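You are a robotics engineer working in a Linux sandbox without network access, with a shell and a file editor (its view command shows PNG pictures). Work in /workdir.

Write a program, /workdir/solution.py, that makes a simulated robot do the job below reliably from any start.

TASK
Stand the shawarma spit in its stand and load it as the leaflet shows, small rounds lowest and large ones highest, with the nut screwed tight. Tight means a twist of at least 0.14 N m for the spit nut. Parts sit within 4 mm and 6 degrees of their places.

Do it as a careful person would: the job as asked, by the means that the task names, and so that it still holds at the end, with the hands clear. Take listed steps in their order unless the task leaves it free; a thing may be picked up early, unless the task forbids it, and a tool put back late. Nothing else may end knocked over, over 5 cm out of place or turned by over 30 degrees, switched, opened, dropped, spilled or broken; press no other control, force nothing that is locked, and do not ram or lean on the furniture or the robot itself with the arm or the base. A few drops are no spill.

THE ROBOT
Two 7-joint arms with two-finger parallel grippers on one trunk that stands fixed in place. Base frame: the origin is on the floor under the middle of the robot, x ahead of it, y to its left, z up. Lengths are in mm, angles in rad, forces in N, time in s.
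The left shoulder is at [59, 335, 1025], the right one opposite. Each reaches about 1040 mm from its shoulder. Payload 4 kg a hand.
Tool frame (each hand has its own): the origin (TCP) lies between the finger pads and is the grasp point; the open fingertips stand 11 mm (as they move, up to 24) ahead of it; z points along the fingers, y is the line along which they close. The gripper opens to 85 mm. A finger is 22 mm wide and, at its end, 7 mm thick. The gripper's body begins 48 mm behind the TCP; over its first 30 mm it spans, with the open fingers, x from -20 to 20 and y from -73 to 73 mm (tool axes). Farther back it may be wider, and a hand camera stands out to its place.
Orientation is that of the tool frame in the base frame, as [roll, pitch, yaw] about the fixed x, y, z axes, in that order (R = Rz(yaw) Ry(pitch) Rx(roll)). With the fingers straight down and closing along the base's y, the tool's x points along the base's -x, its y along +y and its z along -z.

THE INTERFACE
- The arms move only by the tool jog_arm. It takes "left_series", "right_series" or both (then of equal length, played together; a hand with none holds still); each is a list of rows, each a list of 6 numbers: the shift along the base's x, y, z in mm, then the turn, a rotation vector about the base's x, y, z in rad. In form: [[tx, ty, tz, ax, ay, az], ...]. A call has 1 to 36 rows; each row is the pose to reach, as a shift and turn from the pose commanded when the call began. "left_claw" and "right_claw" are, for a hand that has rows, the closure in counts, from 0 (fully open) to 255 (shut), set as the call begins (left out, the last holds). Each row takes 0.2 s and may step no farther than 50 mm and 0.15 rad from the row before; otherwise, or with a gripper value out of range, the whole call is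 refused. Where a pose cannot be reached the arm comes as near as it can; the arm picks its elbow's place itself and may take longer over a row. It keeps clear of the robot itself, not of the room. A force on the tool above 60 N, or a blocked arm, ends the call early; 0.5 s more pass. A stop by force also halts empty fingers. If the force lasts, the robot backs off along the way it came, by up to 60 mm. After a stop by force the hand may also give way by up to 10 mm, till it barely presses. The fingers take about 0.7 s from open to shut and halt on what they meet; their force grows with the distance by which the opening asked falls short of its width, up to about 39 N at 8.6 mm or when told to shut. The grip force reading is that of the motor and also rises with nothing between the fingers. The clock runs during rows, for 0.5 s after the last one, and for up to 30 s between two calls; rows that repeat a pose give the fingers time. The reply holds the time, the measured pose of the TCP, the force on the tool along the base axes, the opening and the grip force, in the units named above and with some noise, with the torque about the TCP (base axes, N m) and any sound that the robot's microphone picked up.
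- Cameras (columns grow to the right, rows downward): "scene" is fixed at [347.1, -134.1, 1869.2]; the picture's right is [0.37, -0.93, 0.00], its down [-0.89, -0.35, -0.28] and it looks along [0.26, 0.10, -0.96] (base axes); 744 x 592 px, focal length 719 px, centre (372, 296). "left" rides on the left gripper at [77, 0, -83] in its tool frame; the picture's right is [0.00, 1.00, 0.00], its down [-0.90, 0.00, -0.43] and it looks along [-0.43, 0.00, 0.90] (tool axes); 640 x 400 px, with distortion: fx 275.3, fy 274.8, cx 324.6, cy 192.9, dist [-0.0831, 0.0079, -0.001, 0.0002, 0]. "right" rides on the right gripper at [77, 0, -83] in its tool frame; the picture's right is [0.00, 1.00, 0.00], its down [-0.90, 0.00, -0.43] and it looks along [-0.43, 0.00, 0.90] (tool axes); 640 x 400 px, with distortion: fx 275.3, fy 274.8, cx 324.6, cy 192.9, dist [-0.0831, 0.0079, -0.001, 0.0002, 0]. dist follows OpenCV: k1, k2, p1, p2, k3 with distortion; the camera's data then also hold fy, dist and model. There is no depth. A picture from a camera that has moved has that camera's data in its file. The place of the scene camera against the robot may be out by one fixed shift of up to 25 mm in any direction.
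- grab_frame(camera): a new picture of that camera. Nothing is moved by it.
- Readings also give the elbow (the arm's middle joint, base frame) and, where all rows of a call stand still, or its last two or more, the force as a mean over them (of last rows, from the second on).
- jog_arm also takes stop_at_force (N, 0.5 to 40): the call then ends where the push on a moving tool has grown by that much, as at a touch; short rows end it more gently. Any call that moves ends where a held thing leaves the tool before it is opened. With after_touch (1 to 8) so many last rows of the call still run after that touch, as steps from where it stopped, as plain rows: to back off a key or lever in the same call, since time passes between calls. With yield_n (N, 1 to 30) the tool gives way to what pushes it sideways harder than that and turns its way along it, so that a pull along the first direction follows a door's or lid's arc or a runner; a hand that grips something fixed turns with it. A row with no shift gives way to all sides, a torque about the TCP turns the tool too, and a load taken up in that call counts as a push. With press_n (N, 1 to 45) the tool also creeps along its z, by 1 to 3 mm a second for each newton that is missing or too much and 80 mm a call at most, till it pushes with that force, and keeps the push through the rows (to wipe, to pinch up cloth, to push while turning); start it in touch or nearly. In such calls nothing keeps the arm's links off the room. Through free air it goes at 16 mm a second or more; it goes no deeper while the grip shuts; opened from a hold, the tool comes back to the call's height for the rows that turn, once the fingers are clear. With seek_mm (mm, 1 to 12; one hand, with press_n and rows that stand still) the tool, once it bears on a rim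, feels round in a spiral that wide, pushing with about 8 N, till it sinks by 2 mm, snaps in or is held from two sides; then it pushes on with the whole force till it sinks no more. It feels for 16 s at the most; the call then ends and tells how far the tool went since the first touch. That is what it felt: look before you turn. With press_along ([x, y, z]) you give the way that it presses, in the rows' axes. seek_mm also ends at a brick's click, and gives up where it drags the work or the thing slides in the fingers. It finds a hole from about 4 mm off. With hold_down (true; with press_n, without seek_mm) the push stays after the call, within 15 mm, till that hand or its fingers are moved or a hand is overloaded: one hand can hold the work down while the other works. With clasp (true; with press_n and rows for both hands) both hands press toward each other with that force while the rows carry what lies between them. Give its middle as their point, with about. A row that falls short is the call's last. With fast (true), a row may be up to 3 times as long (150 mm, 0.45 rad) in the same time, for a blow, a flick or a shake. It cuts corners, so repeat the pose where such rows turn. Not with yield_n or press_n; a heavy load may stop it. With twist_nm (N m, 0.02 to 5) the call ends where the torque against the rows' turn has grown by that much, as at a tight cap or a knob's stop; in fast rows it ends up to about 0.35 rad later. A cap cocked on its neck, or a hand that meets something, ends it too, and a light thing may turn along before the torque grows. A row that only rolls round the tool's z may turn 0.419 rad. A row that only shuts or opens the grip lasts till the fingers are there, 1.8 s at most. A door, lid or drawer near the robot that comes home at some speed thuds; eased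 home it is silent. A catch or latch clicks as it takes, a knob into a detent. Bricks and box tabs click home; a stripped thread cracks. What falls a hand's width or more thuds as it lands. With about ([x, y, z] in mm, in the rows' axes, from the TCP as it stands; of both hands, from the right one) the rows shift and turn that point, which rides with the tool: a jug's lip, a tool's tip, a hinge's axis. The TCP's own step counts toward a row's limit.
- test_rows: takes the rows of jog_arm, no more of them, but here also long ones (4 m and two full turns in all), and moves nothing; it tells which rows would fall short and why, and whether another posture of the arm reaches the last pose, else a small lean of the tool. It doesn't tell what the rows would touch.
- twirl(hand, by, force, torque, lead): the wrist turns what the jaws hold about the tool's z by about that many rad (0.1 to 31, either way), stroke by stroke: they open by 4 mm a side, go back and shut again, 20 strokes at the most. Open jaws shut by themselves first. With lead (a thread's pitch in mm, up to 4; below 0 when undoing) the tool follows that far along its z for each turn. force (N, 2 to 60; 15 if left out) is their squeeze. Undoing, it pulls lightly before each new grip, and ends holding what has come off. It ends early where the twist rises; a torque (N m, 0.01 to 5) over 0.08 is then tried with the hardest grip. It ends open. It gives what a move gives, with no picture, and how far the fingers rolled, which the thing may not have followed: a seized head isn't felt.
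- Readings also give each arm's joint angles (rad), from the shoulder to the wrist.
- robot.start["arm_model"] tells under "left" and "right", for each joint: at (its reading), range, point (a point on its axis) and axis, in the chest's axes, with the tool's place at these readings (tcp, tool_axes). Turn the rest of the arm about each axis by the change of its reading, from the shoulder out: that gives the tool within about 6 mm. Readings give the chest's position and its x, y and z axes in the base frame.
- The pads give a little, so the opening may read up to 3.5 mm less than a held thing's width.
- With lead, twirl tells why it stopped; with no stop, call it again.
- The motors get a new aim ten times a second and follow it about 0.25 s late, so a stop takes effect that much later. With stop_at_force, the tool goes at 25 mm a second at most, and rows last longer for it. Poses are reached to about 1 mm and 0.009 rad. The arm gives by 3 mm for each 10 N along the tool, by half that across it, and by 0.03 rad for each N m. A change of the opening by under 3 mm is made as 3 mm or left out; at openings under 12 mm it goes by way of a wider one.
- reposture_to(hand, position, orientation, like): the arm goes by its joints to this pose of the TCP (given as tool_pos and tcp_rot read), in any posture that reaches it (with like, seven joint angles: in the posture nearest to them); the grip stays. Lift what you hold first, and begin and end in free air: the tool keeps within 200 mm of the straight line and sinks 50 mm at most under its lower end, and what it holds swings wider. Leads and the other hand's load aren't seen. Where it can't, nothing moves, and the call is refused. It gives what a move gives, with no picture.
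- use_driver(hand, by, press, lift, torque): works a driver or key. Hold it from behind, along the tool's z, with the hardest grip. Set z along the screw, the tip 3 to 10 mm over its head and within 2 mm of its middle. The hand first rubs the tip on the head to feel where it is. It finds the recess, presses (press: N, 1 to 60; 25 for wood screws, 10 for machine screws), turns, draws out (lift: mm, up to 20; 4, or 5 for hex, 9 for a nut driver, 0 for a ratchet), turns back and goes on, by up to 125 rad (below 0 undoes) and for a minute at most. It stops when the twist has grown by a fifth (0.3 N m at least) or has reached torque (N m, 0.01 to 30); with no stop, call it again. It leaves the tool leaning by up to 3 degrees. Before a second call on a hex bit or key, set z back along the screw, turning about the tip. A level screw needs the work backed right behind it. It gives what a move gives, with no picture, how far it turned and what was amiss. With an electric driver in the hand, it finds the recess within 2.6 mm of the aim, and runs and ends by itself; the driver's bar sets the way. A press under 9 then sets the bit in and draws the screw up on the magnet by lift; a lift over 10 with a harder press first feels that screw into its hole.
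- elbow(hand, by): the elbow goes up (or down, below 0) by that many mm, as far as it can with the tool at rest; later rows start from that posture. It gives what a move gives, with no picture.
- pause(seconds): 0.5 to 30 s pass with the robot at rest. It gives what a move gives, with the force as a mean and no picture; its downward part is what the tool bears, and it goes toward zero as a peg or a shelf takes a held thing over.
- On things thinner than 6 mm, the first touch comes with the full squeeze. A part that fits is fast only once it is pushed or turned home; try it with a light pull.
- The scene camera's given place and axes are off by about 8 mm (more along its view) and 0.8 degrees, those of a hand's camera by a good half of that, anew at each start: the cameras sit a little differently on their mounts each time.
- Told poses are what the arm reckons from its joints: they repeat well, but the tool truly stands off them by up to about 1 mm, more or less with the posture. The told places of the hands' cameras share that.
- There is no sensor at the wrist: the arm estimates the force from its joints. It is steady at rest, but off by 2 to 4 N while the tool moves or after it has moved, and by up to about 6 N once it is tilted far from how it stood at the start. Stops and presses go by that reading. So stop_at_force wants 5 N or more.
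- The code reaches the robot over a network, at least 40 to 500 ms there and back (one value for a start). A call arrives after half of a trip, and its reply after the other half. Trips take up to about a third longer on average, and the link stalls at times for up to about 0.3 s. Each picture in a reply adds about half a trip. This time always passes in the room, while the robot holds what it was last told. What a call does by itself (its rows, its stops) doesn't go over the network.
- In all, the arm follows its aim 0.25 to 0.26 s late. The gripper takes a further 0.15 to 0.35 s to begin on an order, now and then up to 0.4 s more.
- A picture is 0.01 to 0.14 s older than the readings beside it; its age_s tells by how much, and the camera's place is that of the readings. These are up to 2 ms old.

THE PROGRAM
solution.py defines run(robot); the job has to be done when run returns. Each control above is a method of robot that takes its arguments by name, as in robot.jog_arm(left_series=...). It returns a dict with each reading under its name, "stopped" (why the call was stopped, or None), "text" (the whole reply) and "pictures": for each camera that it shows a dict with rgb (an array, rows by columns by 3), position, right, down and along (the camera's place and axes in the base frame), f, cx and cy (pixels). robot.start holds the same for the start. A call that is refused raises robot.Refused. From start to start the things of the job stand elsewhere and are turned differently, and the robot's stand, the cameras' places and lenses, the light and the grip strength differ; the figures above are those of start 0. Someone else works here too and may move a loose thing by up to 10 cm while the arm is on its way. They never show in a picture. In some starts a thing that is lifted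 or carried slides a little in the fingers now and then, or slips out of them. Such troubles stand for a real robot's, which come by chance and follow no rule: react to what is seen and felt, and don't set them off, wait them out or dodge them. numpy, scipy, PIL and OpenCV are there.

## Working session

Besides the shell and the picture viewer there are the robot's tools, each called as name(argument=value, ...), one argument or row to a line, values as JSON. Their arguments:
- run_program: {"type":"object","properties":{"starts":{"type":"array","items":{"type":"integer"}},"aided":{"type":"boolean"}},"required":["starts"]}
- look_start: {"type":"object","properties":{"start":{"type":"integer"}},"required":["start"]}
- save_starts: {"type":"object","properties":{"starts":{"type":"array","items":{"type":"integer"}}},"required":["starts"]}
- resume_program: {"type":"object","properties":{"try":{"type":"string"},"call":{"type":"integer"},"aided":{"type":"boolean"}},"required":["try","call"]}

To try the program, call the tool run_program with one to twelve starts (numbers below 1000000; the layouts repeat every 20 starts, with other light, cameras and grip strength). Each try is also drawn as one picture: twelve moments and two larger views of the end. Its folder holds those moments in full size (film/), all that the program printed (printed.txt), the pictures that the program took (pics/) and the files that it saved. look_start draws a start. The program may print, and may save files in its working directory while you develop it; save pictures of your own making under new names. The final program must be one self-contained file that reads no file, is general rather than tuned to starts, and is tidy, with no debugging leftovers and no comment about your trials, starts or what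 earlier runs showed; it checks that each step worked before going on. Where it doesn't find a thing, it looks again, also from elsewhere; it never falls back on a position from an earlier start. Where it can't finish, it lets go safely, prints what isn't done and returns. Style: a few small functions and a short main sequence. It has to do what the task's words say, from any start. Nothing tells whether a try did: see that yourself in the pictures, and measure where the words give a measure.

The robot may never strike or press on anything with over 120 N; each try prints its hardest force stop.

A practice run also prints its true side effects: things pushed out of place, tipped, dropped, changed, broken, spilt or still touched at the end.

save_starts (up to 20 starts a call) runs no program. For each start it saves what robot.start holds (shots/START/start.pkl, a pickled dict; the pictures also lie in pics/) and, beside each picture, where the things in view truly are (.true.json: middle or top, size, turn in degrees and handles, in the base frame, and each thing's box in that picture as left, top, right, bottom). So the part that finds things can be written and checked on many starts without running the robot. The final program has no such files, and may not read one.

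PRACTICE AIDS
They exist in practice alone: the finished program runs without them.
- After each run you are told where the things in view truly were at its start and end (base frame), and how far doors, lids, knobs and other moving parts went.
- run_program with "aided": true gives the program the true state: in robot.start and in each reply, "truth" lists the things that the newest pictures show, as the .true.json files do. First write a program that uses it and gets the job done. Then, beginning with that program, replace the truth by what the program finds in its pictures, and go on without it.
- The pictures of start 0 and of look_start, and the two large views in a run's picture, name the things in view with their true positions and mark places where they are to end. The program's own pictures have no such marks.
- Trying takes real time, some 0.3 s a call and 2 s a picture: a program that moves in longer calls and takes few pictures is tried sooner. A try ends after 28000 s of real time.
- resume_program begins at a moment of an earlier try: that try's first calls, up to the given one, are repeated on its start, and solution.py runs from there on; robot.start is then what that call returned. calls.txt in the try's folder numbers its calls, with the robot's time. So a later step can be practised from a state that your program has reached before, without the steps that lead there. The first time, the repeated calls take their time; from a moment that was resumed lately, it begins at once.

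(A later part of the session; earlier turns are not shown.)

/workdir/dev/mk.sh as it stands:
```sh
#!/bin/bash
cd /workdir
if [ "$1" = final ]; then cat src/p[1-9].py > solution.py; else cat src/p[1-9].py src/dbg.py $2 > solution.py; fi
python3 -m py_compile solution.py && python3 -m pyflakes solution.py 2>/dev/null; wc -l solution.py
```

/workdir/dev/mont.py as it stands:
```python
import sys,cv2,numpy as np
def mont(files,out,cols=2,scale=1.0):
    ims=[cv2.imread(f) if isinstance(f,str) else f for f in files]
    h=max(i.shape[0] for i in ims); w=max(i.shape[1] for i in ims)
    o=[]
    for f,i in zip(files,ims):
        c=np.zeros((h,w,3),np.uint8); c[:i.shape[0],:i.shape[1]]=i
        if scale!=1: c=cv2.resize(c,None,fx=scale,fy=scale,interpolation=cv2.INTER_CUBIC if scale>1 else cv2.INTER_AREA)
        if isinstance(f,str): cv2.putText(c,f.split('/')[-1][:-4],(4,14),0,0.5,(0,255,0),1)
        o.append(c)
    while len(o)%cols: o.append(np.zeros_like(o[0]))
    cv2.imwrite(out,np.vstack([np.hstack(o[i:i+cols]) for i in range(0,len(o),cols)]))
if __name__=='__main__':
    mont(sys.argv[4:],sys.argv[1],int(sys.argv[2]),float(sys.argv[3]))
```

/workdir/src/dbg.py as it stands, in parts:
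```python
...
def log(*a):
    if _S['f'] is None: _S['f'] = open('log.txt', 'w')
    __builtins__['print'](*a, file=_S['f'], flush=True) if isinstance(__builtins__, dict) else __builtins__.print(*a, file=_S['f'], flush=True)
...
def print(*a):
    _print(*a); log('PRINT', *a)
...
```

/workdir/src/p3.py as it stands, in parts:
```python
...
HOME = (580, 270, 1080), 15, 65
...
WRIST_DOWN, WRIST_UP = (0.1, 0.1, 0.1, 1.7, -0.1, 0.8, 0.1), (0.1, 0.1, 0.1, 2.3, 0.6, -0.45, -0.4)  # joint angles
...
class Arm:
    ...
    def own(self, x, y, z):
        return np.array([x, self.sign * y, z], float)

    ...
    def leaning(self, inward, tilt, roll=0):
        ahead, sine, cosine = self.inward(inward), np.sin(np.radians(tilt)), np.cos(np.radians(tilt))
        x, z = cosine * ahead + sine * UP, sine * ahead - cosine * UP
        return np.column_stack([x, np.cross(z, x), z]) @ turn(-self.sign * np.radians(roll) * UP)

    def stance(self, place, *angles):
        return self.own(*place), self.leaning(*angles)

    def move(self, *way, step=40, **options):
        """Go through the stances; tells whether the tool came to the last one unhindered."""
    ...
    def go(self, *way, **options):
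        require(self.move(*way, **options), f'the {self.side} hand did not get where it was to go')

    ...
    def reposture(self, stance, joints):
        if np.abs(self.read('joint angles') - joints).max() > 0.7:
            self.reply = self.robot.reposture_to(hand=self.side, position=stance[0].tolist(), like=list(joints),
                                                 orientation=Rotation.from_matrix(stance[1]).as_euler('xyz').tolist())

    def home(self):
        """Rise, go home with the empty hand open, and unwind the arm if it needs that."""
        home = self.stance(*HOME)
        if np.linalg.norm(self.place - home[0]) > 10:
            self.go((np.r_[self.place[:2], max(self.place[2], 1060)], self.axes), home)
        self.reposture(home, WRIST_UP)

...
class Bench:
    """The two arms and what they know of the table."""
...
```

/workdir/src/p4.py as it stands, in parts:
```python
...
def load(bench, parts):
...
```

```bash
cd /workdir && for s in 2 7; do awk '/held0/{f=1} /Traceback/{f=0} f' runs/016_start$s/log.txt | grep -v "jog _run0" | cut -c1-420; done
```

```text
held0 [-6.99 -0.   18.08] [ 0.67 -0.   -0.74]
  68  155.1 jog carry:693              l [548.8 192.4 815.8] F [ 0.  0. -2.] w 27.5 41.9 q [ 0.4  0.7  0.4  2.3  0.7 -0.7 -0.4] 
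  69  159.4 jog carry:701              l [ 658.3   47.3 1045.3] F [-1. -1.  0.] w 27.5 41.6 q [ 0.5  0.5  0.4  1.5  2.2 -0.9 -1.8] 
     see find_held:713      spit nut [ 662.1   41.8 1028.4] [ 0.03 -0.04  1.  ] score 0.34 [70, 71] 0.1s true [662.0, 41.0, 1027.0] tilt 0 err [0.1 0.8 1.4]
     see find_held:713      spit nut [ 662.4   41.4 1032.7] [-0.05  0.08  1.  ] score 0.61 [70] 0.1s true [662.0, 41.0, 1027.0] tilt 0 err [0.4 0.4 5.7]
held [-6.34 -0.   17.04] [ 0.7  -0.   -0.71] [-3.12  0.   14.23] [ 0.6 -0.  -0.8]
tip [ 689.93    0.19 1007.71]
MISS (0, 0, 0) ([690.0, 0.0, 1027.0], 0, -124.0, [1019.0, 1034.0]) ([690.0, 0.0, 877.0], 0, -90.0, [746.0, 1008.0])
  sunk 7.213257603204966 ([690.0, -1.0, 1008.0], 0, -123.0, [1000.0, 1015.0]) ([690.0, 0.0, 877.0], 0, -90.0, [746.0, 1008.0])
MISS (2.5, 0, 0) ([693.0, -1.0, 1026.0], 0, -123.0, [1018.0, 1034.0]) ([691.0, -1.0, 896.0], 1, -90.0, [764.0, 1027.0])
  sunk 7.213257603204966 ([693.0, -1.0, 1008.0], 1, -122.0, [1000.0, 1015.0]) ([691.0, -1.0, 877.0], 1, -89.0, [746.0, 1008.0])
MISS (0, 3, 0) ([690.0, 3.0, 1027.0], 1, -121.0, [1019.0, 1035.0]) ([690.0, 1.0, 896.0], 1, -89.0, [765.0, 1028.0])
  sunk 6.913257603205011 ([691.0, 3.0, 1008.0], 1, -121.0, [1000.0, 1015.0]) ([690.0, 1.0, 877.0], 1, -90.0, [746.0, 1008.0])
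MISS (-3.5, 0, 0) ([687.0, 0.0, 1026.0], 1, -120.0, [1018.0, 1034.0]) ([688.0, 0.0, 896.0], 1, -89.0, [764.0, 1027.0])
  sunk 7.0132576032051475 ([687.0, 0.0, 1008.0], 1, -120.0, [1000.0, 1015.0]) ([688.0, 0.0, 877.0], 1, -89.0, [746.0, 1008.0])
MISS (0, -4, 0) ([690.0, -4.0, 1027.0], 1, -119.0, [1019.0, 1034.0]) ([690.0, -2.0, 896.0], 1, -88.0, [765.0, 1027.0])
  sunk -2.186742396794898 ([691.0, -4.0, 1017.0], 1, -119.0, [1009.0, 1025.0]) ([690.0, -2.0, 886.0], 1, -88.0, [755.0, 1017.0])
  seek 7.0132576032051475 ([690.0, -3.0, 1008.0], 1, -119.0, [1000.0, 1015.0]) ([690.0, -2.0, 877.0], 1, -88.0, [746.0, 1008.0]) clock: 195.9 | left_tool_pos: [686.0, 2.2, 1025.1] | left_tcp_rot: [-3.133, -0.723, -0.97] | left_wrist_force: [-1.2, -2.1, -2.5] | left_mean force: [-1.69, -1.22, 1.91] | left_moment: [0.28, -0.22, 0.24] | left_gripper_width: 27.3 | left_grasp_force: 41.2 | left_joint angles: [0.55, 0.625,
MISS (3, 3, 0) ([693.0, 4.0, 1026.0], 1, -118.0, [1019.0, 1034.0]) ([691.0, 2.0, 896.0], 1, -88.0, [765.0, 1027.0])
  sunk -7.186742396794898 ([693.0, 4.0, 1022.0], 1, -118.0, [1014.0, 1030.0]) ([691.0, 2.0, 892.0], 1, -88.0, [760.0, 1023.0])
  seek -0.586742396794989 ([692.0, -1.0, 1016.0], 1, -118.0, [1008.0, 1023.0]) ([689.0, -2.0, 877.0], 1, -89.0, [746.0, 1008.0]) clock: 220.3 | left_tool_pos: [687.7, 4.2, 1032.7] | left_tcp_rot: [-3.126, -0.73, -0.967] | left_wrist_force: [-0.7, -0.5, 4.3] | left_mean force: [-0.47, -0.6, 4.39] | left_moment: [0.19, -0.19, 0.05] | left_gripper_width: 27.3 | left_grasp_force: 41.4 | left_joint angles: [0.56, 0.618, 0
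MISS (0, 0, 0) ([690.0, 0.0, 1027.0], 1, -118.0, [1019.0, 1035.0]) ([690.0, 0.0, 877.0], 0, -90.0, [746.0, 1008.0])
  sunk 7.313257603205102 ([691.0, 0.0, 1008.0], 0, -118.0, [1000.0, 1015.0]) ([690.0, 0.0, 877.0], 0, -90.0, [746.0, 1008.0])
 107  234.1 jog home:531               r [ 579.6 -269.2 1080.9] F [ 0. -0. -0.] w 85.3 0.0 q [ 0.   0.1  0.1  2.3  0.7 -0.5 -0.5] 
 108  235.5 jog screw_nut:771          l [ 687.3    5.1 1024.9] F [-1.  1. -1.] w 38.0 0.1 q [ 0.6  0.6  0.4  1.4  2.1 -0.9 -1.9] 
  grip 38 ([690.0, 0.0, 1008.0], 0, -117.0, [1000.0, 1015.0]) ([690.0, 0.0, 877.0], 0, -89.0, [746.0, 1008.0]) [-0.14 -0.17  0.  ]
 109  238.9 jog screw_nut:772          l [ 683.8   -1.8 1024.8] F [ 1. -1.  0.] w 38.0 0.0 q [ 1.3  1.3  1.9  1.3  1.7 -1.3 -3.1]  left hand out of reach, approached as far as the arm can: row 10 (row 10: joint 7 at its end (1 is at the shou
 110  240.3 jog screw_nut:779          l [ 683.9   -1.3 1025. ] F [ 2. -0.  0.] w 27.3 41.7 q [ 1.3  1.3  1.9  1.3  1.7 -1.3 -3.1] 
  grip 0 ([690.0, -1.0, 1008.0], 0, -117.0, [1000.0, 1015.0]) ([690.0, 0.0, 877.0], 0, -89.0, [746.0, 1008.0]) [0.21 0.14 0.05]
 111  241.4 jog screw_nut:785          l [ 683.9   -1.3 1025. ] F [ 1. -0.  1.] w 27.3 41.5 q [ 1.3  1.3  1.9  1.3  1.7 -1.3 -3.1]  left hand out of reach, approached as far as the arm can: row 1 (row 1: joint 7 at its end (1 is at the should
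held0 [-6.29 -0.   18.17] [ 0.67 -0.   -0.74]
  66  140.0 jog carry:693              l [529.  184.5 815. ] F [-1.  0. -0.] w 28.1 26.8 q [ 0.4  0.7  0.4  2.4  0.7 -0.8 -0.4] 
  67  143.6 jog carry:701              l [ 658.5   45.4 1044.6] F [-0.  2.  0.] w 28.1 26.9 q [ 0.5  0.5  0.4  1.5  2.2 -0.8 -1.8] 
     see find_held:713      spit nut [ 662.6   39.7 1027. ] [ 0.01 -0.01  1.  ] score 0.38 [68, 69] 0.1s true [663.0, 39.0, 1027.0] tilt 0 err [-0.4  0.7  0. ]
     see find_held:713      spit nut [ 662.5   39.7 1030.8] [ 0.01 -0.01  1.  ] score 0.67 [68] 0.1s true [663.0, 39.0, 1027.0] tilt 0 err [-0.5  0.7  3.8]
held [-6.53  0.   17.75] [ 0.68 -0.   -0.73] [-4.02 -0.   14.96] [ 0.67 -0.   -0.74]
tip [ 689.63   -0.02 1007.81]
MISS (0, 0, 0) ([690.0, -1.0, 1027.0], 0, -98.0, [1019.0, 1035.0]) ([690.0, 0.0, 877.0], 0, -90.0, [746.0, 1008.0])
  sunk 7.96683095900994 ([690.0, -1.0, 1008.0], 0, -98.0, [1000.0, 1015.0]) ([690.0, -1.0, 877.0], 0, -90.0, [746.0, 1008.0])
MISS (2.5, 0, 0) ([692.0, 0.0, 1027.0], 0, -97.0, [1019.0, 1035.0]) ([691.0, 0.0, 896.0], 0, -90.0, [765.0, 1027.0])
  sunk 8.066830959010076 ([693.0, -1.0, 1008.0], 1, -97.0, [1000.0, 1015.0]) ([691.0, 0.0, 877.0], 1, -90.0, [746.0, 1008.0])
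MISS (0, 3, 0) ([689.0, 3.0, 1027.0], 1, -98.0, [1019.0, 1035.0]) ([690.0, 2.0, 896.0], 1, -90.0, [765.0, 1027.0])
  sunk 7.866830959010031 ([690.0, 3.0, 1008.0], 1, -98.0, [1000.0, 1015.0]) ([690.0, 2.0, 877.0], 1, -90.0, [746.0, 1008.0])
MISS (-3.5, 0, 0) ([687.0, 0.0, 1028.0], 1, -97.0, [1020.0, 1036.0]) ([688.0, 0.0, 898.0], 1, -90.0, [766.0, 1029.0])
  sunk 8.066830959010076 ([687.0, 0.0, 1008.0], 1, -97.0, [1000.0, 1015.0]) ([689.0, 0.0, 877.0], 1, -90.0, [746.0, 1008.0])
MISS (0, -4, 0) ([690.0, -5.0, 1028.0], 1, -97.0, [1020.0, 1035.0]) ([690.0, -2.0, 897.0], 1, -90.0, [766.0, 1028.0])
  sunk 8.166830959009985 ([691.0, -4.0, 1008.0], 1, -97.0, [1000.0, 1015.0]) ([691.0, -2.0, 877.0], 1, -90.0, [746.0, 1008.0])
MISS (3, 3, 0) ([692.0, 3.0, 1028.0], 1, -97.0, [1020.0, 1035.0]) ([691.0, 1.0, 897.0], 1, -90.0, [766.0, 1028.0])
  sunk 7.766830959010122 ([693.0, 3.0, 1008.0], 1, -96.0, [1000.0, 1015.0]) ([691.0, 1.0, 877.0], 1, -90.0, [746.0, 1008.0])
MISS (0, 0, 0) ([690.0, 0.0, 1028.0], 0, -96.0, [1020.0, 1035.0]) ([690.0, 0.0, 897.0], 0, -90.0, [766.0, 1028.0])
  sunk 8.166830959009985 ([691.0, -1.0, 1008.0], 0, -96.0, [1000.0, 1015.0]) ([690.0, -1.0, 877.0], 0, -90.0, [746.0, 1008.0])
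 101  192.6 jog home:531               r [ 580.2 -269.1 1080.4] F [-3.  1.  3.] w 85.3 0.1 q [ 0.   0.1  0.1  2.3  0.7 -0.5 -0.5] 
 102  193.9 jog screw_nut:771          l [ 687.1    5.8 1025. ] F [-0. -0.  0.] w 37.7 0.0 q [ 0.5  0.6  0.4  1.4  2.1 -0.8 -1.9] 
  grip 38 ([690.0, 0.0, 1008.0], 0, -95.0, [1000.0, 1015.0]) ([690.0, 0.0, 877.0], 0, -90.0, [746.0, 1008.0]) [ 0.02 -0.03  0.19]
 103  197.2 jog screw_nut:772          l [ 684.3   -1.7 1024.6] F [-1. -0.  1.] w 37.7 0.1 q [ 1.3  1.3  1.9  1.3  1.7 -1.2 -3.1]  left hand out of reach, approached as far as the arm can: row 10 (row 10: joint 7 at its end (1 is at the shou
 104  198.5 jog screw_nut:779          l [ 684.3   -0.8 1024.5] F [-1. -0.  1.] w 27.6 26.8 q [ 1.3  1.3  1.9  1.3  1.7 -1.2 -3.1] 
  grip 0 ([690.0, -1.0, 1008.0], 0, -95.0, [1000.0, 1015.0]) ([690.0, 0.0, 877.0], 0, -90.0, [746.0, 1008.0]) [-0.08 -0.04  0.18]
 105  199.5 jog screw_nut:785          l [ 683.9   -1.2 1024.5] F [-1. -1.  1.] w 27.6 27.5 q [ 1.3  1.3  2.   1.3  1.6 -1.3 -3.1]  left hand out of reach, approached as far as the arm can: row 1 (row 1: joint 7 at its end (1 is at the should
```

```bash
cd /workdir && ls runs | tr '\n' ' '; for f in runs/01[01]_start[46]/log.txt runs/01[01]_start[46]/printed.txt; do [ -f $f ] && { echo $f; grep -n "level" $f | awk 'NR<=2 || NR>=16' | cut -c1-200; }; done; cat dev/util.py | head -60; ls dev
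```

```text
002_start0 003_start0 003_start18 004_start0 005_start0 006_start0 006_start3 007_start0 007_start1 007_start2 007_start3 008_start0 008_start3 008_start4 008_start5 008_start6 008_start7 008_start8 008_start9 009_start2 010_start2 011_start2 012_start2 013_start0 013_start3 013_start4 013_start5 013_start6 013_start7 013_start8 013_start9 014_start0 014_start2 014_start4 014_start5 015_start0 015_start1 015_start2 015_start3 015_start6 015_start7 015_start8 015_start9 016_start2 016_start7 import json,glob,cv2,numpy as np
from mont import mont
np.set_printoptions(precision=2,suppress=True,linewidth=200)
def load(path):
    path=path[:-4] if path.endswith('.png') else path
    p=json.load(open(path+'.json')); p['rgb']=cv2.imread(path+'.png')[...,::-1].copy(); return p
def files(run,pat='*t'): return [f for f in sorted(glob.glob(f'{run}/pics/{pat}.png')) if not f.split('/')[-1].startswith('000')]
def side(f): return f.split('_')[-1][:-4]
def overlay(v,pts,size=380,margin=12):
    px=v.project(pts); lo,hi=px.min(0)-margin,px.max(0)+margin; c=(lo+hi)/2; k=size/max(hi-lo)
    M=np.array([[k,0,size/2-k*c[0]],[0,k,size/2-k*c[1]]])
    im=cv2.warpAffine(np.ascontiguousarray(v.rgb[...,::-1]),M,(size,size),flags=cv2.INTER_CUBIC)
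    for p in px@M[:,:2].T+M[:,2]: cv2.circle(im,tuple(np.round(p).astype(int).tolist()),1,(0,255,0),-1)
    return im
base.py
cal.pkl
cal0.pkl
cal1.pkl
cal2.pkl
cal3.pkl
cam.py
e1.py
e10.py
e11.py
e2.py
e3.py
e4.py
e5.py
e6.py
e7.py
e8.py
e9.py
kin.py
mk.sh
mont.py
mounts.pkl
n1.py
old.py
rv.py
shots.py
t1.py
t10.py
t11.py
t12.py
t13.py
t14.py
t15.py
t16.py
t17.py
t18.py
t19.py
t2.py
t20.py
t21.py
t3.py
t4.py
t5.py
t6.py
t7.py
t8.py
t9.py
util.py
vis.py
```

```bash
cd /workdir && for s in 4 6; do f=$(ls runs/013_start$s/*.txt | head -3); echo $f; grep -h "level" runs/013_start$s/*.txt | awk 'NR<=2 || NR>=16' | cut -c1-200; done; cat dev/kin.py
```

```text
runs/013_start4/calls.txt runs/013_start4/log.txt runs/013_start4/printed.txt
0 77.8 20.4 level 0.3 M 0.05 -0.15 0.13 hand 41 nut 40.0 [1000.0, 1015.0] -89.0 stopped in row 6 (
1 86.6 19.8 level 0.3 M 0.1 0.32 0.26 hand 61 nut 61.0 [1000.0, 1015.0] -89.0 stopped in row 9 (
15 189.9 20.1 level 0.3 M -0.11 0.12 0.13 hand 19 nut 20.0 [998.0, 1013.0] -88.0 stopped in row 4 (
16 198.8 20.1 level 0.3 M 0.04 0.05 0.07 hand 110 nut 109.0 [997.0, 1013.0] -92.0 
17 209.4 20.0 level 0.3 M 0.2 0.1 0.12 hand 86 nut 86.0 [997.0, 1012.0] -90.0 stopped in row 11 
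18 216.8 18.9 level 0.3 M 0.01 -0.12 -0.09 hand 20 nut 22.0 [997.0, 1012.0] -89.0 stopped in row 4 (
19 223.3 20.0 level 0.3 M 0.27 0.12 0.13 hand 61 nut 61.0 [997.0, 1012.0] -90.0 stopped in row 8 (
20 229.4 19.5 level 0.3 M -0.03 0.09 -0.04 hand 18 nut 19.0 [997.0, 1012.0] -88.0 stopped in row 4 (
21 235.3 19.5 level 0.3 M 0.06 0.3 0.28 hand 28 nut 28.0 [997.0, 1012.0] -88.0 stopped in row 5 (
22 240.7 20.0 level 0.3 M -0.04 0.17 0.15 hand 20 nut 18.0 [997.0, 1012.0] -87.0 stopped in row 4 (
23 249.2 19.9 level 0.3 M 0.01 0.22 0.2 hand 97 nut 98.0 [996.0, 1012.0] -89.0 stopped in row 13 
24 256.8 20.0 level 0.3 M -0.16 0.07 0.12 hand 21 nut 21.0 [996.0, 1012.0] -88.0 stopped in row 4 (
25 262.9 19.9 level 0.3 M 0.03 0.12 0.19 hand 38 nut 39.0 [996.0, 1011.0] -89.0 stopped in row 6 (
26 270.2 19.7 level 0.3 M 0.19 0.05 0.12 hand 69 nut 69.0 [996.0, 1011.0] -90.0 stopped in row 9 (
27 277.8 19.6 level 0.3 M 0.24 0.44 0.41 hand 46 nut 46.0 [996.0, 1011.0] -91.0 stopped in row 6 (
28 284.6 19.5 level 0.3 M 0.07 0.13 0.18 hand 38 nut 38.0 [996.0, 1011.0] -91.0 stopped in row 5 (
29 291.9 19.7 level 0.3 M 0.07 0.06 0.11 hand 51 nut 49.0 [996.0, 1011.0] -88.0 stopped in row 8 (
runs/013_start6/calls.txt runs/013_start6/log.txt runs/013_start6/printed.txt
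0 75.7 29.9 level 0.3 M -0.16 0.04 -0.08 hand 110 nut 110.0 [1000.0, 1015.0] -92.0 
1 85.2 29.9 level 0.3 M -0.3 -0.18 -0.18 hand 47 nut 46.0 [1000.0, 1015.0] -91.0 stopped in row 6 (
15 233.8 29.6 level 0.3 M -0.19 -0.13 -0.09 hand 110 nut 109.0 [995.0, 1011.0] -91.0 
16 244.0 29.6 level 0.3 M -0.01 -0.14 0.05 hand 110 nut 110.0 [995.0, 1011.0] -92.0 
17 254.9 30.2 level 0.3 M -0.12 -0.07 -0.08 hand 110 nut 110.0 [995.0, 1010.0] -92.0 
18 266.5 29.4 level 0.3 M -0.23 -0.1 -0.01 hand 110 nut 110.0 [994.0, 1010.0] -92.0 
19 274.6 30.1 level 0.3 M -0.35 -0.14 -0.15 hand 23 nut 22.0 [994.0, 1010.0] -91.0 stopped in row 4 (
20 284.0 29.8 level 0.3 M -0.19 0.02 -0.05 hand 110 nut 109.0 [994.0, 1009.0] -92.0 
21 292.6 30.0 level 0.3 M -0.2 -0.2 -0.17 hand 35 nut 36.0 [994.0, 1009.0] -89.0 stopped in row 6 (
import numpy as np, pickle
from scipy.spatial.transform import Rotation as Rot
from scipy.optimize import least_squares
def fk(m,q,chest=np.array([0,0,1024.8])):
    R=np.eye(3); t=np.zeros(3); pts=[]
    for a,p,d in zip(m['axis'],m['point'],np.array(q)-m['at']):
        a=np.array(a);p=np.array(p)
        pts.append(R@p+t+chest)
        Ri=Rot.from_rotvec(a*d).as_matrix()
        t=R@(p-Ri@p)+t; R=R@Ri
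    return R@np.array(m['tcp'])+t+chest, R@np.array(m['tool_axes']).T, np.array(pts)
def ik(m,p,R,q0,elb=None,w=0.02):
    lo,hi=np.array(m['range']).T
    def f(q):
        P,Q,pts=fk(m,q)
        r=[P-p,300*Rot.from_matrix(Q@R.T).as_rotvec(),0.5*(q-q0)]
        if elb is not None: r.append(w*(pts[3]-elb))
        return np.concatenate(r)
    s=least_squares(f,np.clip(q0,lo+1e-3,hi-1e-3),bounds=(lo,hi))
    return s.x,np.linalg.norm(s.fun[:6])
```

```bash
cd /workdir && grep -n "" runs/013_start6/log.txt | cut -c1-220 | sed -n '1,12p;25,45p'; ls shots | head -3; python3 -c "
import pickle;d=pickle.load(open('shots/0/start.pkl','rb'));print(d['arm_model']['left'])"; grep -n "ik(\|fk(" dev/t*.py | head
```

```text
1:STOPPED stopped in row 11 (left hand): the force on the tool changed by as much as was asked; the 
2:spit 41.5 ([690.0, 0.0, 877.0], 0, -90.0)
3:STOPPED stopped in row 6 (left hand): the force on the tool changed by as much as was asked; the c
4:offset 4 [693.0, 0.0, 1020.0] -> [694.0, 0.0, 1015.0] [1008.0, 1023.0] ([690.0, 0.0, 877.0], 0, -90.0)
5:STOPPED stopped in row 7 (left hand): the force on the tool changed by as much as was asked; the c
6:offset 3 [693.0, 0.0, 1021.0] -> [693.0, 0.0, 1015.0] [1008.0, 1023.0] ([690.0, 0.0, 877.0], 0, -90.0)
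7:STOPPED stopped in row 11 (left hand): the force on the tool changed by as much as was asked; the 
8:offset 2 [691.0, 0.0, 1020.0] -> [691.0, 0.0, 1008.0] [1000.0, 1015.0] ([691.0, 0.0, 877.0], 0, -90.0)
9:0 75.7 29.9 level 0.3 M -0.16 0.04 -0.08 hand 110 nut 110.0 [1000.0, 1015.0] -92.0 
10:STOPPED stopped in row 6 (left hand): the torque grew by the amount asked; the commanded pose is n
11:1 85.2 29.9 level 0.3 M -0.3 -0.18 -0.18 hand 47 nut 46.0 [1000.0, 1015.0] -91.0 stopped in row 6 (
12:2 94.0 29.5 level 0.3 M -0.21 -0.27 -0.37 hand 110 nut 110.0 [999.0, 1015.0] -92.0 
25:14 222.4 29.9 level 0.3 M -0.25 -0.08 0.03 hand 110 nut 110.0 [996.0, 1011.0] -92.0 
26:15 233.8 29.6 level 0.3 M -0.19 -0.13 -0.09 hand 110 nut 109.0 [995.0, 1011.0] -91.0 
27:16 244.0 29.6 level 0.3 M -0.01 -0.14 0.05 hand 110 nut 110.0 [995.0, 1011.0] -92.0 
28:17 254.9 30.2 level 0.3 M -0.12 -0.07 -0.08 hand 110 nut 110.0 [995.0, 1010.0] -92.0 
29:18 266.5 29.4 level 0.3 M -0.23 -0.1 -0.01 hand 110 nut 110.0 [994.0, 1010.0] -92.0 
30:STOPPED stopped in row 4 (left hand): the torque grew by the amount asked; the commanded pose is n
31:19 274.6 30.1 level 0.3 M -0.35 -0.14 -0.15 hand 23 nut 22.0 [994.0, 1010.0] -91.0 stopped in row 4 (
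32:20 284.0 29.8 level 0.3 M -0.19 0.02 -0.05 hand 110 nut 109.0 [994.0, 1009.0] -92.0 
33:STOPPED stopped in row 6 (left hand): the torque grew by the amount asked; the commanded pose is n
34:21 292.6 30.0 level 0.3 M -0.2 -0.2 -0.17 hand 35 nut 36.0 [994.0, 1009.0] -89.0 stopped in row 6 (
0
1
10
{'at': [-0.17558, 0.31538, -0.44663, 1.55125, 0.14015, 1.30708, 2.85292], 'range': [[-3.05433, 3.05433], [-2.19911, 2.19911], [-3.05433, 3.05433], [0.03491, 2.53073], [-3.05433, 3.05433], [-2.04204, 2.04204], [-3.05433, 3.05433]], 'point': [[60.0, 330.0, -128.4], [59.1, 335.3, 0.0], [122.2, 353.0, 200.0], [184.8, 358.2, 400.9], [376.2, 294.9, 347.3], [474.2, 265.7, 319.6], [474.1, 265.7, 152.2]], 'axis': [[0.0, 0.0, -1.0], [-0.1748, 0.9846, 0.0], [0.3053, 0.0542, 0.9507], [0.2468, 0.9598, -0.134], [0.9255, -0.2744, -0.2611], [0.2845, 0.9587, 0.0009], [-0.0001, 0.001, -1.0]], 'slides': [False, False, False, False, False, False, False], 'tcp': [474.1, 265.8, 10.1], 'tool_axes': [[-1.0, -0.0002, 0.0001], [-0.0002, 1.0, 0.001], [-0.0001, 0.001, -1.0]]}
dev/t1.py:7:print(fk(M['right'],[0.724, 1.0, 0.417, 1.93, 0.52, -1.529, -0.422])[0])
dev/t1.py:11:    q,e=ik(M[side],np.array(p),R,np.array([0,0.3,0,2,0,-.7,0]),elb=np.array([300,sg*400,1400]))
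dev/t1.py:12:    print(side,name,q,round(e,2),fk(M[side],q)[2][3])
```

```bash
cd /workdir && cat > dev/n2.py <<'EOF'

def _run0(robot):
    bench = Bench(robot)
    for arm in bench.arms:
        arm.go((arm.own(420, 330, 1150), arm.axes)); arm.reposture(arm.stance(*HOME), WRIST_UP)
    for arm in bench.arms:
        nut, held = np.array([690, 0, 1030.]), np.array([-6.5, 0, 17.5])
        def at(a, t=42): return nut - arm.leaning(a, t) @ held, arm.leaning(a, t)
        for t, lo, hi in ((42, 5, 87.5), (42, -5, 92.5), (50, -5, 92.5), (55, -20, 92.5)):
            arm.home()
            arm.go(arm.stance((560, 250, 900), 30, 42), arm.stance((560, 250, 970), 55, 42), arm.stance((620, 130, 1060), 55, 42), at(55))
            log('T', t, lo, hi)
            arm.move(*[at(a, t) for a in np.linspace(55, lo, 8)])
            for k in range(4):
                arm.move(*[at(a, t) for a in np.linspace(lo, hi, 16)[1:]])
                arm.move(*[at(a, t) for a in np.linspace(hi, lo, 16)[1:]])
            arm.move(*[at(a, t) for a in np.linspace(lo, 55, 10)[1:]])
        arm.home()
EOF
dev/mk.sh dev dev/n2.py
```

```text
912 solution.py
```

run_program(
  starts=[2],
  aided=true,
)

```text
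start 2: the program ran to its end; ended at 476 s after 111 calls; force stops 0; side effects: none; picture: runs/017_start2/film.png
truly, at the start (base frame, mm): shawarma spit middle [625.0, 170.0, 877.0], turned -90.0 degrees; foot plate middle [760.0, -194.0, 787.0], turned 90.0 degrees; small chicken round middle [760.0, 286.0, 789.0], turned 90.0 degrees; small chicken round middle [760.0, -286.0, 789.0], turned 90.0 degrees; fat round middle [760.0, 194.0, 794.0], turned 90.0 degrees; medium chicken round middle [760.0, 240.0, 799.0], turned 180.0 degrees; medium chicken round middle [760.0, -148.0, 799.0], turned 180.0 degrees; medium chicken round middle [760.0, -378.0, 799.0], turned 180.0 degrees; fat round middle [760.0, -332.0, 794.0], turned 90.0 degrees; large chicken round middle [760.0, 332.0, 809.0], turned 90.0 degrees; large chicken round middle [760.0, 148.0, 809.0], turned 90.0 degrees; large chicken round middle [760.0, -240.0, 809.0], turned 90.0 degrees; onion half middle [519.0, -137.0, 750.0], turned -59.0 degrees; cored tomato middle [617.0, -241.0, 757.0], turned -98.0 degrees; top collar middle [518.0, -336.0, 746.0], turned -79.0 degrees; spit nut middle [554.0, 189.0, 747.0], turned -99.0 degrees
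truly, at the end (base frame, mm): shawarma spit middle [625.0, 170.0, 877.0], turned -90.0 degrees; foot plate middle [760.0, -194.0, 787.0], turned 90.0 degrees; small chicken round middle [760.0, 286.0, 789.0], turned 90.0 degrees; small chicken round middle [760.0, -286.0, 789.0], turned 90.0 degrees; fat round middle [760.0, 194.0, 794.0], turned 90.0 degrees; medium chicken round middle [760.0, 240.0, 799.0], turned 180.0 degrees; medium chicken round middle [760.0, -148.0, 799.0], turned 180.0 degrees; medium chicken round middle [760.0, -378.0, 799.0], turned 180.0 degrees; fat round middle [760.0, -332.0, 794.0], turned 90.0 degrees; large chicken round middle [760.0, 332.0, 809.0], turned 90.0 degrees; large chicken round middle [760.0, 148.0, 809.0], turned 90.0 degrees; large chicken round middle [760.0, -240.0, 809.0], turned 90.0 degrees; onion half middle [519.0, -137.0, 750.0], turned -59.0 degrees; cored tomato middle [617.0, -241.0, 757.0], turned -98.0 degrees; top collar middle [518.0, -336.0, 746.0], turned -79.0 degrees; spit nut middle [554.0, 189.0, 747.0], turned -99.0 degrees
```

```bash
cd /workdir && sed -e 's/F \[[^]]*\] w [0-9.]* [0-9.]*//' runs/017_start2/log.txt | cut -c1-170 | head -62
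```

```text
   1    1.9 jog _run0:899              l [ 419.7  329.8 1150.4]  q [-0.5  0.1 -0.6  1.4  0.1  1.6  3.1] 
   2   13.1 rep reposture:524          l [ 579.6  270.6 1080. ]  q [-0.   0.1  0.   2.3  0.7 -0.5 -0.5] 
   3   14.8 jog _run0:899              r [ 420.  -330.3 1150. ]  q [-1.   0.3 -1.4  1.4  0.3  1.7  2.8] 
   4   25.2 rep reposture:524          r [ 579.6 -270.4 1080.1]  q [-0.1  0.1 -0.   2.3  0.7 -0.5 -0.5] 
   5   29.9 jog _run0:905              l [ 686.2    4.6 1047.2]  q [ 0.4  0.6  0.1  1.3  2.4 -0.8 -2.1] 
T 42 5 87.5
   6   33.9 jog _run0:907              l [ 683.     0.7 1047.6]  q [ 1.3  0.8  1.3  1.4  2.3 -0.8 -3.1] 
   7   37.8 jog _run0:909              l [ 690.1    7.2 1047. ]  q [ 0.4  0.9  0.6  0.8  2.  -1.5 -1.6] 
   8   41.7 jog _run0:910              l [ 682.5    0.1 1048.1]  q [ 1.3  0.8  1.3  1.4  2.3 -0.8 -3. ] 
   9   45.6 jog _run0:909              l [ 690.6    7.7 1046.3]  q [ 0.4  0.9  0.6  0.8  2.  -1.5 -1.6] 
  10   49.4 jog _run0:910              l [ 682.6    1.  1049.1]  q [ 1.3  0.9  1.3  1.4  2.2 -0.8 -3. ] 
  11   53.2 jog _run0:909              l [ 689.8    6.6 1046.3]  q [ 0.4  0.9  0.6  0.8  2.  -1.5 -1.6] 
  12   57.1 jog _run0:910              l [ 683.     0.6 1048.1]  q [ 1.3  0.8  1.3  1.4  2.2 -0.8 -3. ] 
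  13   61.7 jog _run0:909              l [ 689.     5.8 1047.8]  q [ 0.4  0.9  0.6  0.8  2.  -1.5 -1.6] 
  14   65.5 jog _run0:910              l [ 683.9    1.1 1047.6]  q [ 1.3  0.9  1.4  1.4  2.2 -0.8 -3. ] 
  15   68.9 jog _run0:911              l [ 686.     5.9 1046.1]  q [ 0.7  0.7  0.8  1.3  1.9 -1.  -1.8] 
  16   71.7 jog home:531               l [ 579.5  270.2 1080.5]  q [ 0.9  0.1  1.1  2.3  0.9 -0.6 -0.7] 
  17   75.2 rep reposture:524          l [ 580.3  269.7 1079.9]  q [ 0.1  0.1  0.2  2.3  0.7 -0.5 -0.5] 
  18   80.7 jog _run0:905              l [ 686.4    6.6 1047.9]  q [ 0.4  0.6  0.1  1.3  2.4 -0.8 -2. ] 
T 42 -5 92.5
  19   84.8 jog _run0:907              l [ 682.2   -1.7 1047.4]  q [ 1.3  1.3  2.   1.3  1.7 -1.3 -3.1] 
  20   88.7 jog _run0:909              l [ 690.5    7.6 1047.8]  q [ 0.5  1.1  1.4  0.7  1.3 -1.9 -1.6] 
  21   92.6 jog _run0:910              l [ 683.4    0.1 1047.2]  q [ 1.2  1.3  2.1  1.3  1.6 -1.4 -3.1] 
  22   97.2 jog _run0:909              l [ 689.5    4.9 1046.4]  q [ 0.5  1.1  1.4  0.7  1.3 -1.9 -1.6] 
  23  101.0 jog _run0:910              l [ 683.7    0.1 1047.6]  q [ 1.3  1.3  2.   1.3  1.7 -1.3 -3.1] 
  24  105.1 jog _run0:909              l [ 689.9    7.4 1047.2]  q [ 0.5  1.1  1.4  0.7  1.3 -1.9 -1.6] 
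  25  109.8 jog _run0:910              l [ 683.2   -1.  1047. ]  q [ 1.2  1.3  2.1  1.3  1.6 -1.4 -3.1] 
  26  113.8 jog _run0:909              l [ 690.3    8.1 1047.1]  q [ 0.5  1.1  1.3  0.7  1.3 -1.9 -1.6] 
  27  117.9 jog _run0:910              l [ 682.2   -1.8 1047.5]  q [ 1.2  1.4  2.1  1.3  1.6 -1.4 -3.1] 
  28  121.3 jog _run0:911              l [ 686.6    5.6 1046.6]  q [ 0.9  1.2  1.8  1.3  1.2 -1.7 -1.9] 
  29  124.1 jog home:531               l [ 579.5  269.5 1080. ]  q [ 1.   1.   2.1  2.3  1.2 -1.7 -1.4] 
  30  130.1 rep reposture:524          l [ 580.   269.8 1079.5]  q [ 0.1  0.1  0.2  2.3  0.7 -0.5 -0.5] 
  31  135.5 jog _run0:905              l [ 686.4    7.  1048.4]  q [ 0.4  0.6  0.2  1.3  2.4 -0.8 -2. ] 
T 50 -5 92.5
  32  140.2 jog _run0:907              l [ 679.9   -1.7 1045.4]  q [ 1.4  1.4  2.   1.4  1.7 -1.2 -3.1] 
  33  144.8 jog _run0:909              l [ 690.6    8.8 1046.2]  q [ 0.5  1.1  1.2  0.8  1.3 -1.9 -1.4] 
  34  149.4 jog _run0:910              l [ 681.    -0.9 1046.7]  q [ 1.3  1.4  2.1  1.4  1.6 -1.2 -3.1] 
  35  153.3 jog _run0:909              l [ 690.8   10.1 1045.7]  q [ 0.5  1.1  1.2  0.8  1.3 -1.9 -1.5] 
  36  157.4 jog _run0:910              l [ 680.8   -0.9 1046.5]  q [ 1.3  1.4  2.1  1.4  1.6 -1.3 -3.1] 
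  37  161.5 jog _run0:909              l [ 690.     8.  1046.7]  q [ 0.5  1.1  1.2  0.8  1.3 -1.9 -1.5] 
  38  165.6 jog _run0:910              l [ 680.7    0.4 1045.8]  q [ 1.3  1.4  2.1  1.4  1.6 -1.2 -3.1] 
  39  169.5 jog _run0:909              l [ 690.4    8.2 1046.1]  q [ 0.5  1.1  1.2  0.8  1.3 -1.9 -1.5] 
  40  173.4 jog _run0:910              l [ 681.1   -0.3 1046.7]  q [ 1.3  1.4  2.   1.4  1.7 -1.2 -3.1] 
  41  176.4 jog _run0:911              l [ 685.     7.2 1046.1]  q [ 1.   1.1  1.7  1.5  1.1 -1.7 -1.7] 
  42  179.1 jog home:531               l [ 579.6  270.4 1079.4]  q [ 1.   1.   2.   2.3  1.2 -1.6 -1.4] 
  43  185.0 rep reposture:524          l [ 580.5  269.9 1080.5]  q [ 0.1  0.1  0.1  2.3  0.7 -0.5 -0.5] 
  44  189.7 jog _run0:905              l [ 685.7    5.4 1046.7]  q [ 0.4  0.6  0.1  1.3  2.4 -0.8 -2. ] 
T 55 -20 92.5
  45  194.6 jog _run0:907              l [ 678.8    0.5 1045.1]  q [ 1.4  1.4  2.1  1.5  1.6 -1.1 -3.1]  left hand out of reach, approached as far as the arm can: row 14 
  46  195.6 jog _run0:909              l [ 678.9    0.9 1045.2]  q [ 1.4  1.4  2.1  1.5  1.6 -1.1 -3.1]  left hand out of reach, approached as far as the arm can: row 1 (
  47  203.7 jog _run0:910              l [ 679.5    0.7 1046.3]  q [ 1.4  1.2  1.7  1.6  1.7 -0.8 -2.8] 
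  48  205.2 jog _run0:910              l [ 679.4   -0.9 1044.1]  q [ 1.4  1.3  1.9  1.5  1.7 -1.  -3.1]  left hand out of reach, approached as far as the arm can: row 3 (
  49  206.2 jog _run0:909              l [ 679.2   -1.  1044.2]  q [ 1.4  1.3  1.9  1.5  1.7 -1.  -3.1]  left hand out of reach, approached as far as the arm can: row 1 (
  50  214.4 jog _run0:910              l [ 679.6    0.  1046. ]  q [ 1.4  1.2  1.7  1.6  1.7 -0.8 -2.8] 
  51  216.0 jog _run0:910              l [ 679.5   -0.8 1045. ]  q [ 1.4  1.4  2.   1.5  1.7 -1.1 -3.1]  left hand out of reach, approached as far as the arm can: row 4 (
  52  217.1 jog _run0:909              l [ 679.4   -1.1 1045.2]  q [ 1.4  1.4  2.   1.5  1.7 -1.1 -3.1]  left hand out of reach, approached as far as the arm can: row 1 (
  53  225.2 jog _run0:910              l [ 679.3    1.1 1046.1]  q [ 1.4  1.2  1.7  1.6  1.7 -0.8 -2.8] 
  54  226.6 jog _run0:910              l [ 678.9   -1.  1044.5]  q [ 1.4  1.3  1.9  1.5  1.7 -1.  -3.1]  left hand out of reach, approached as far as the arm can: row 3 (
  55  227.7 jog _run0:909              l [ 679.    -0.9 1044.7]  q [ 1.4  1.3  1.9  1.5  1.7 -1.  -3.1]  left hand out of reach, approached as far as the arm can: row 1 (
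  56  235.9 jog _run0:910              l [ 680.    -0.3 1045.9]  q [ 1.4  1.2  1.7  1.6  1.7 -0.8 -2.8] 
  57  237.5 jog _run0:910              l [ 678.9   -0.7 1044.9]  q [ 1.4  1.4  2.   1.5  1.7 -1.  -3.1]  left hand out of reach, approached as far as the arm can: row 4 (
  58  238.6 jog _run0:911              l [ 678.7   -0.8 1045.2]  q [ 1.4  1.4  2.   1.5  1.7 -1.  -3.1]  left hand out of reach, approached as far as the arm can: row 1 (
```

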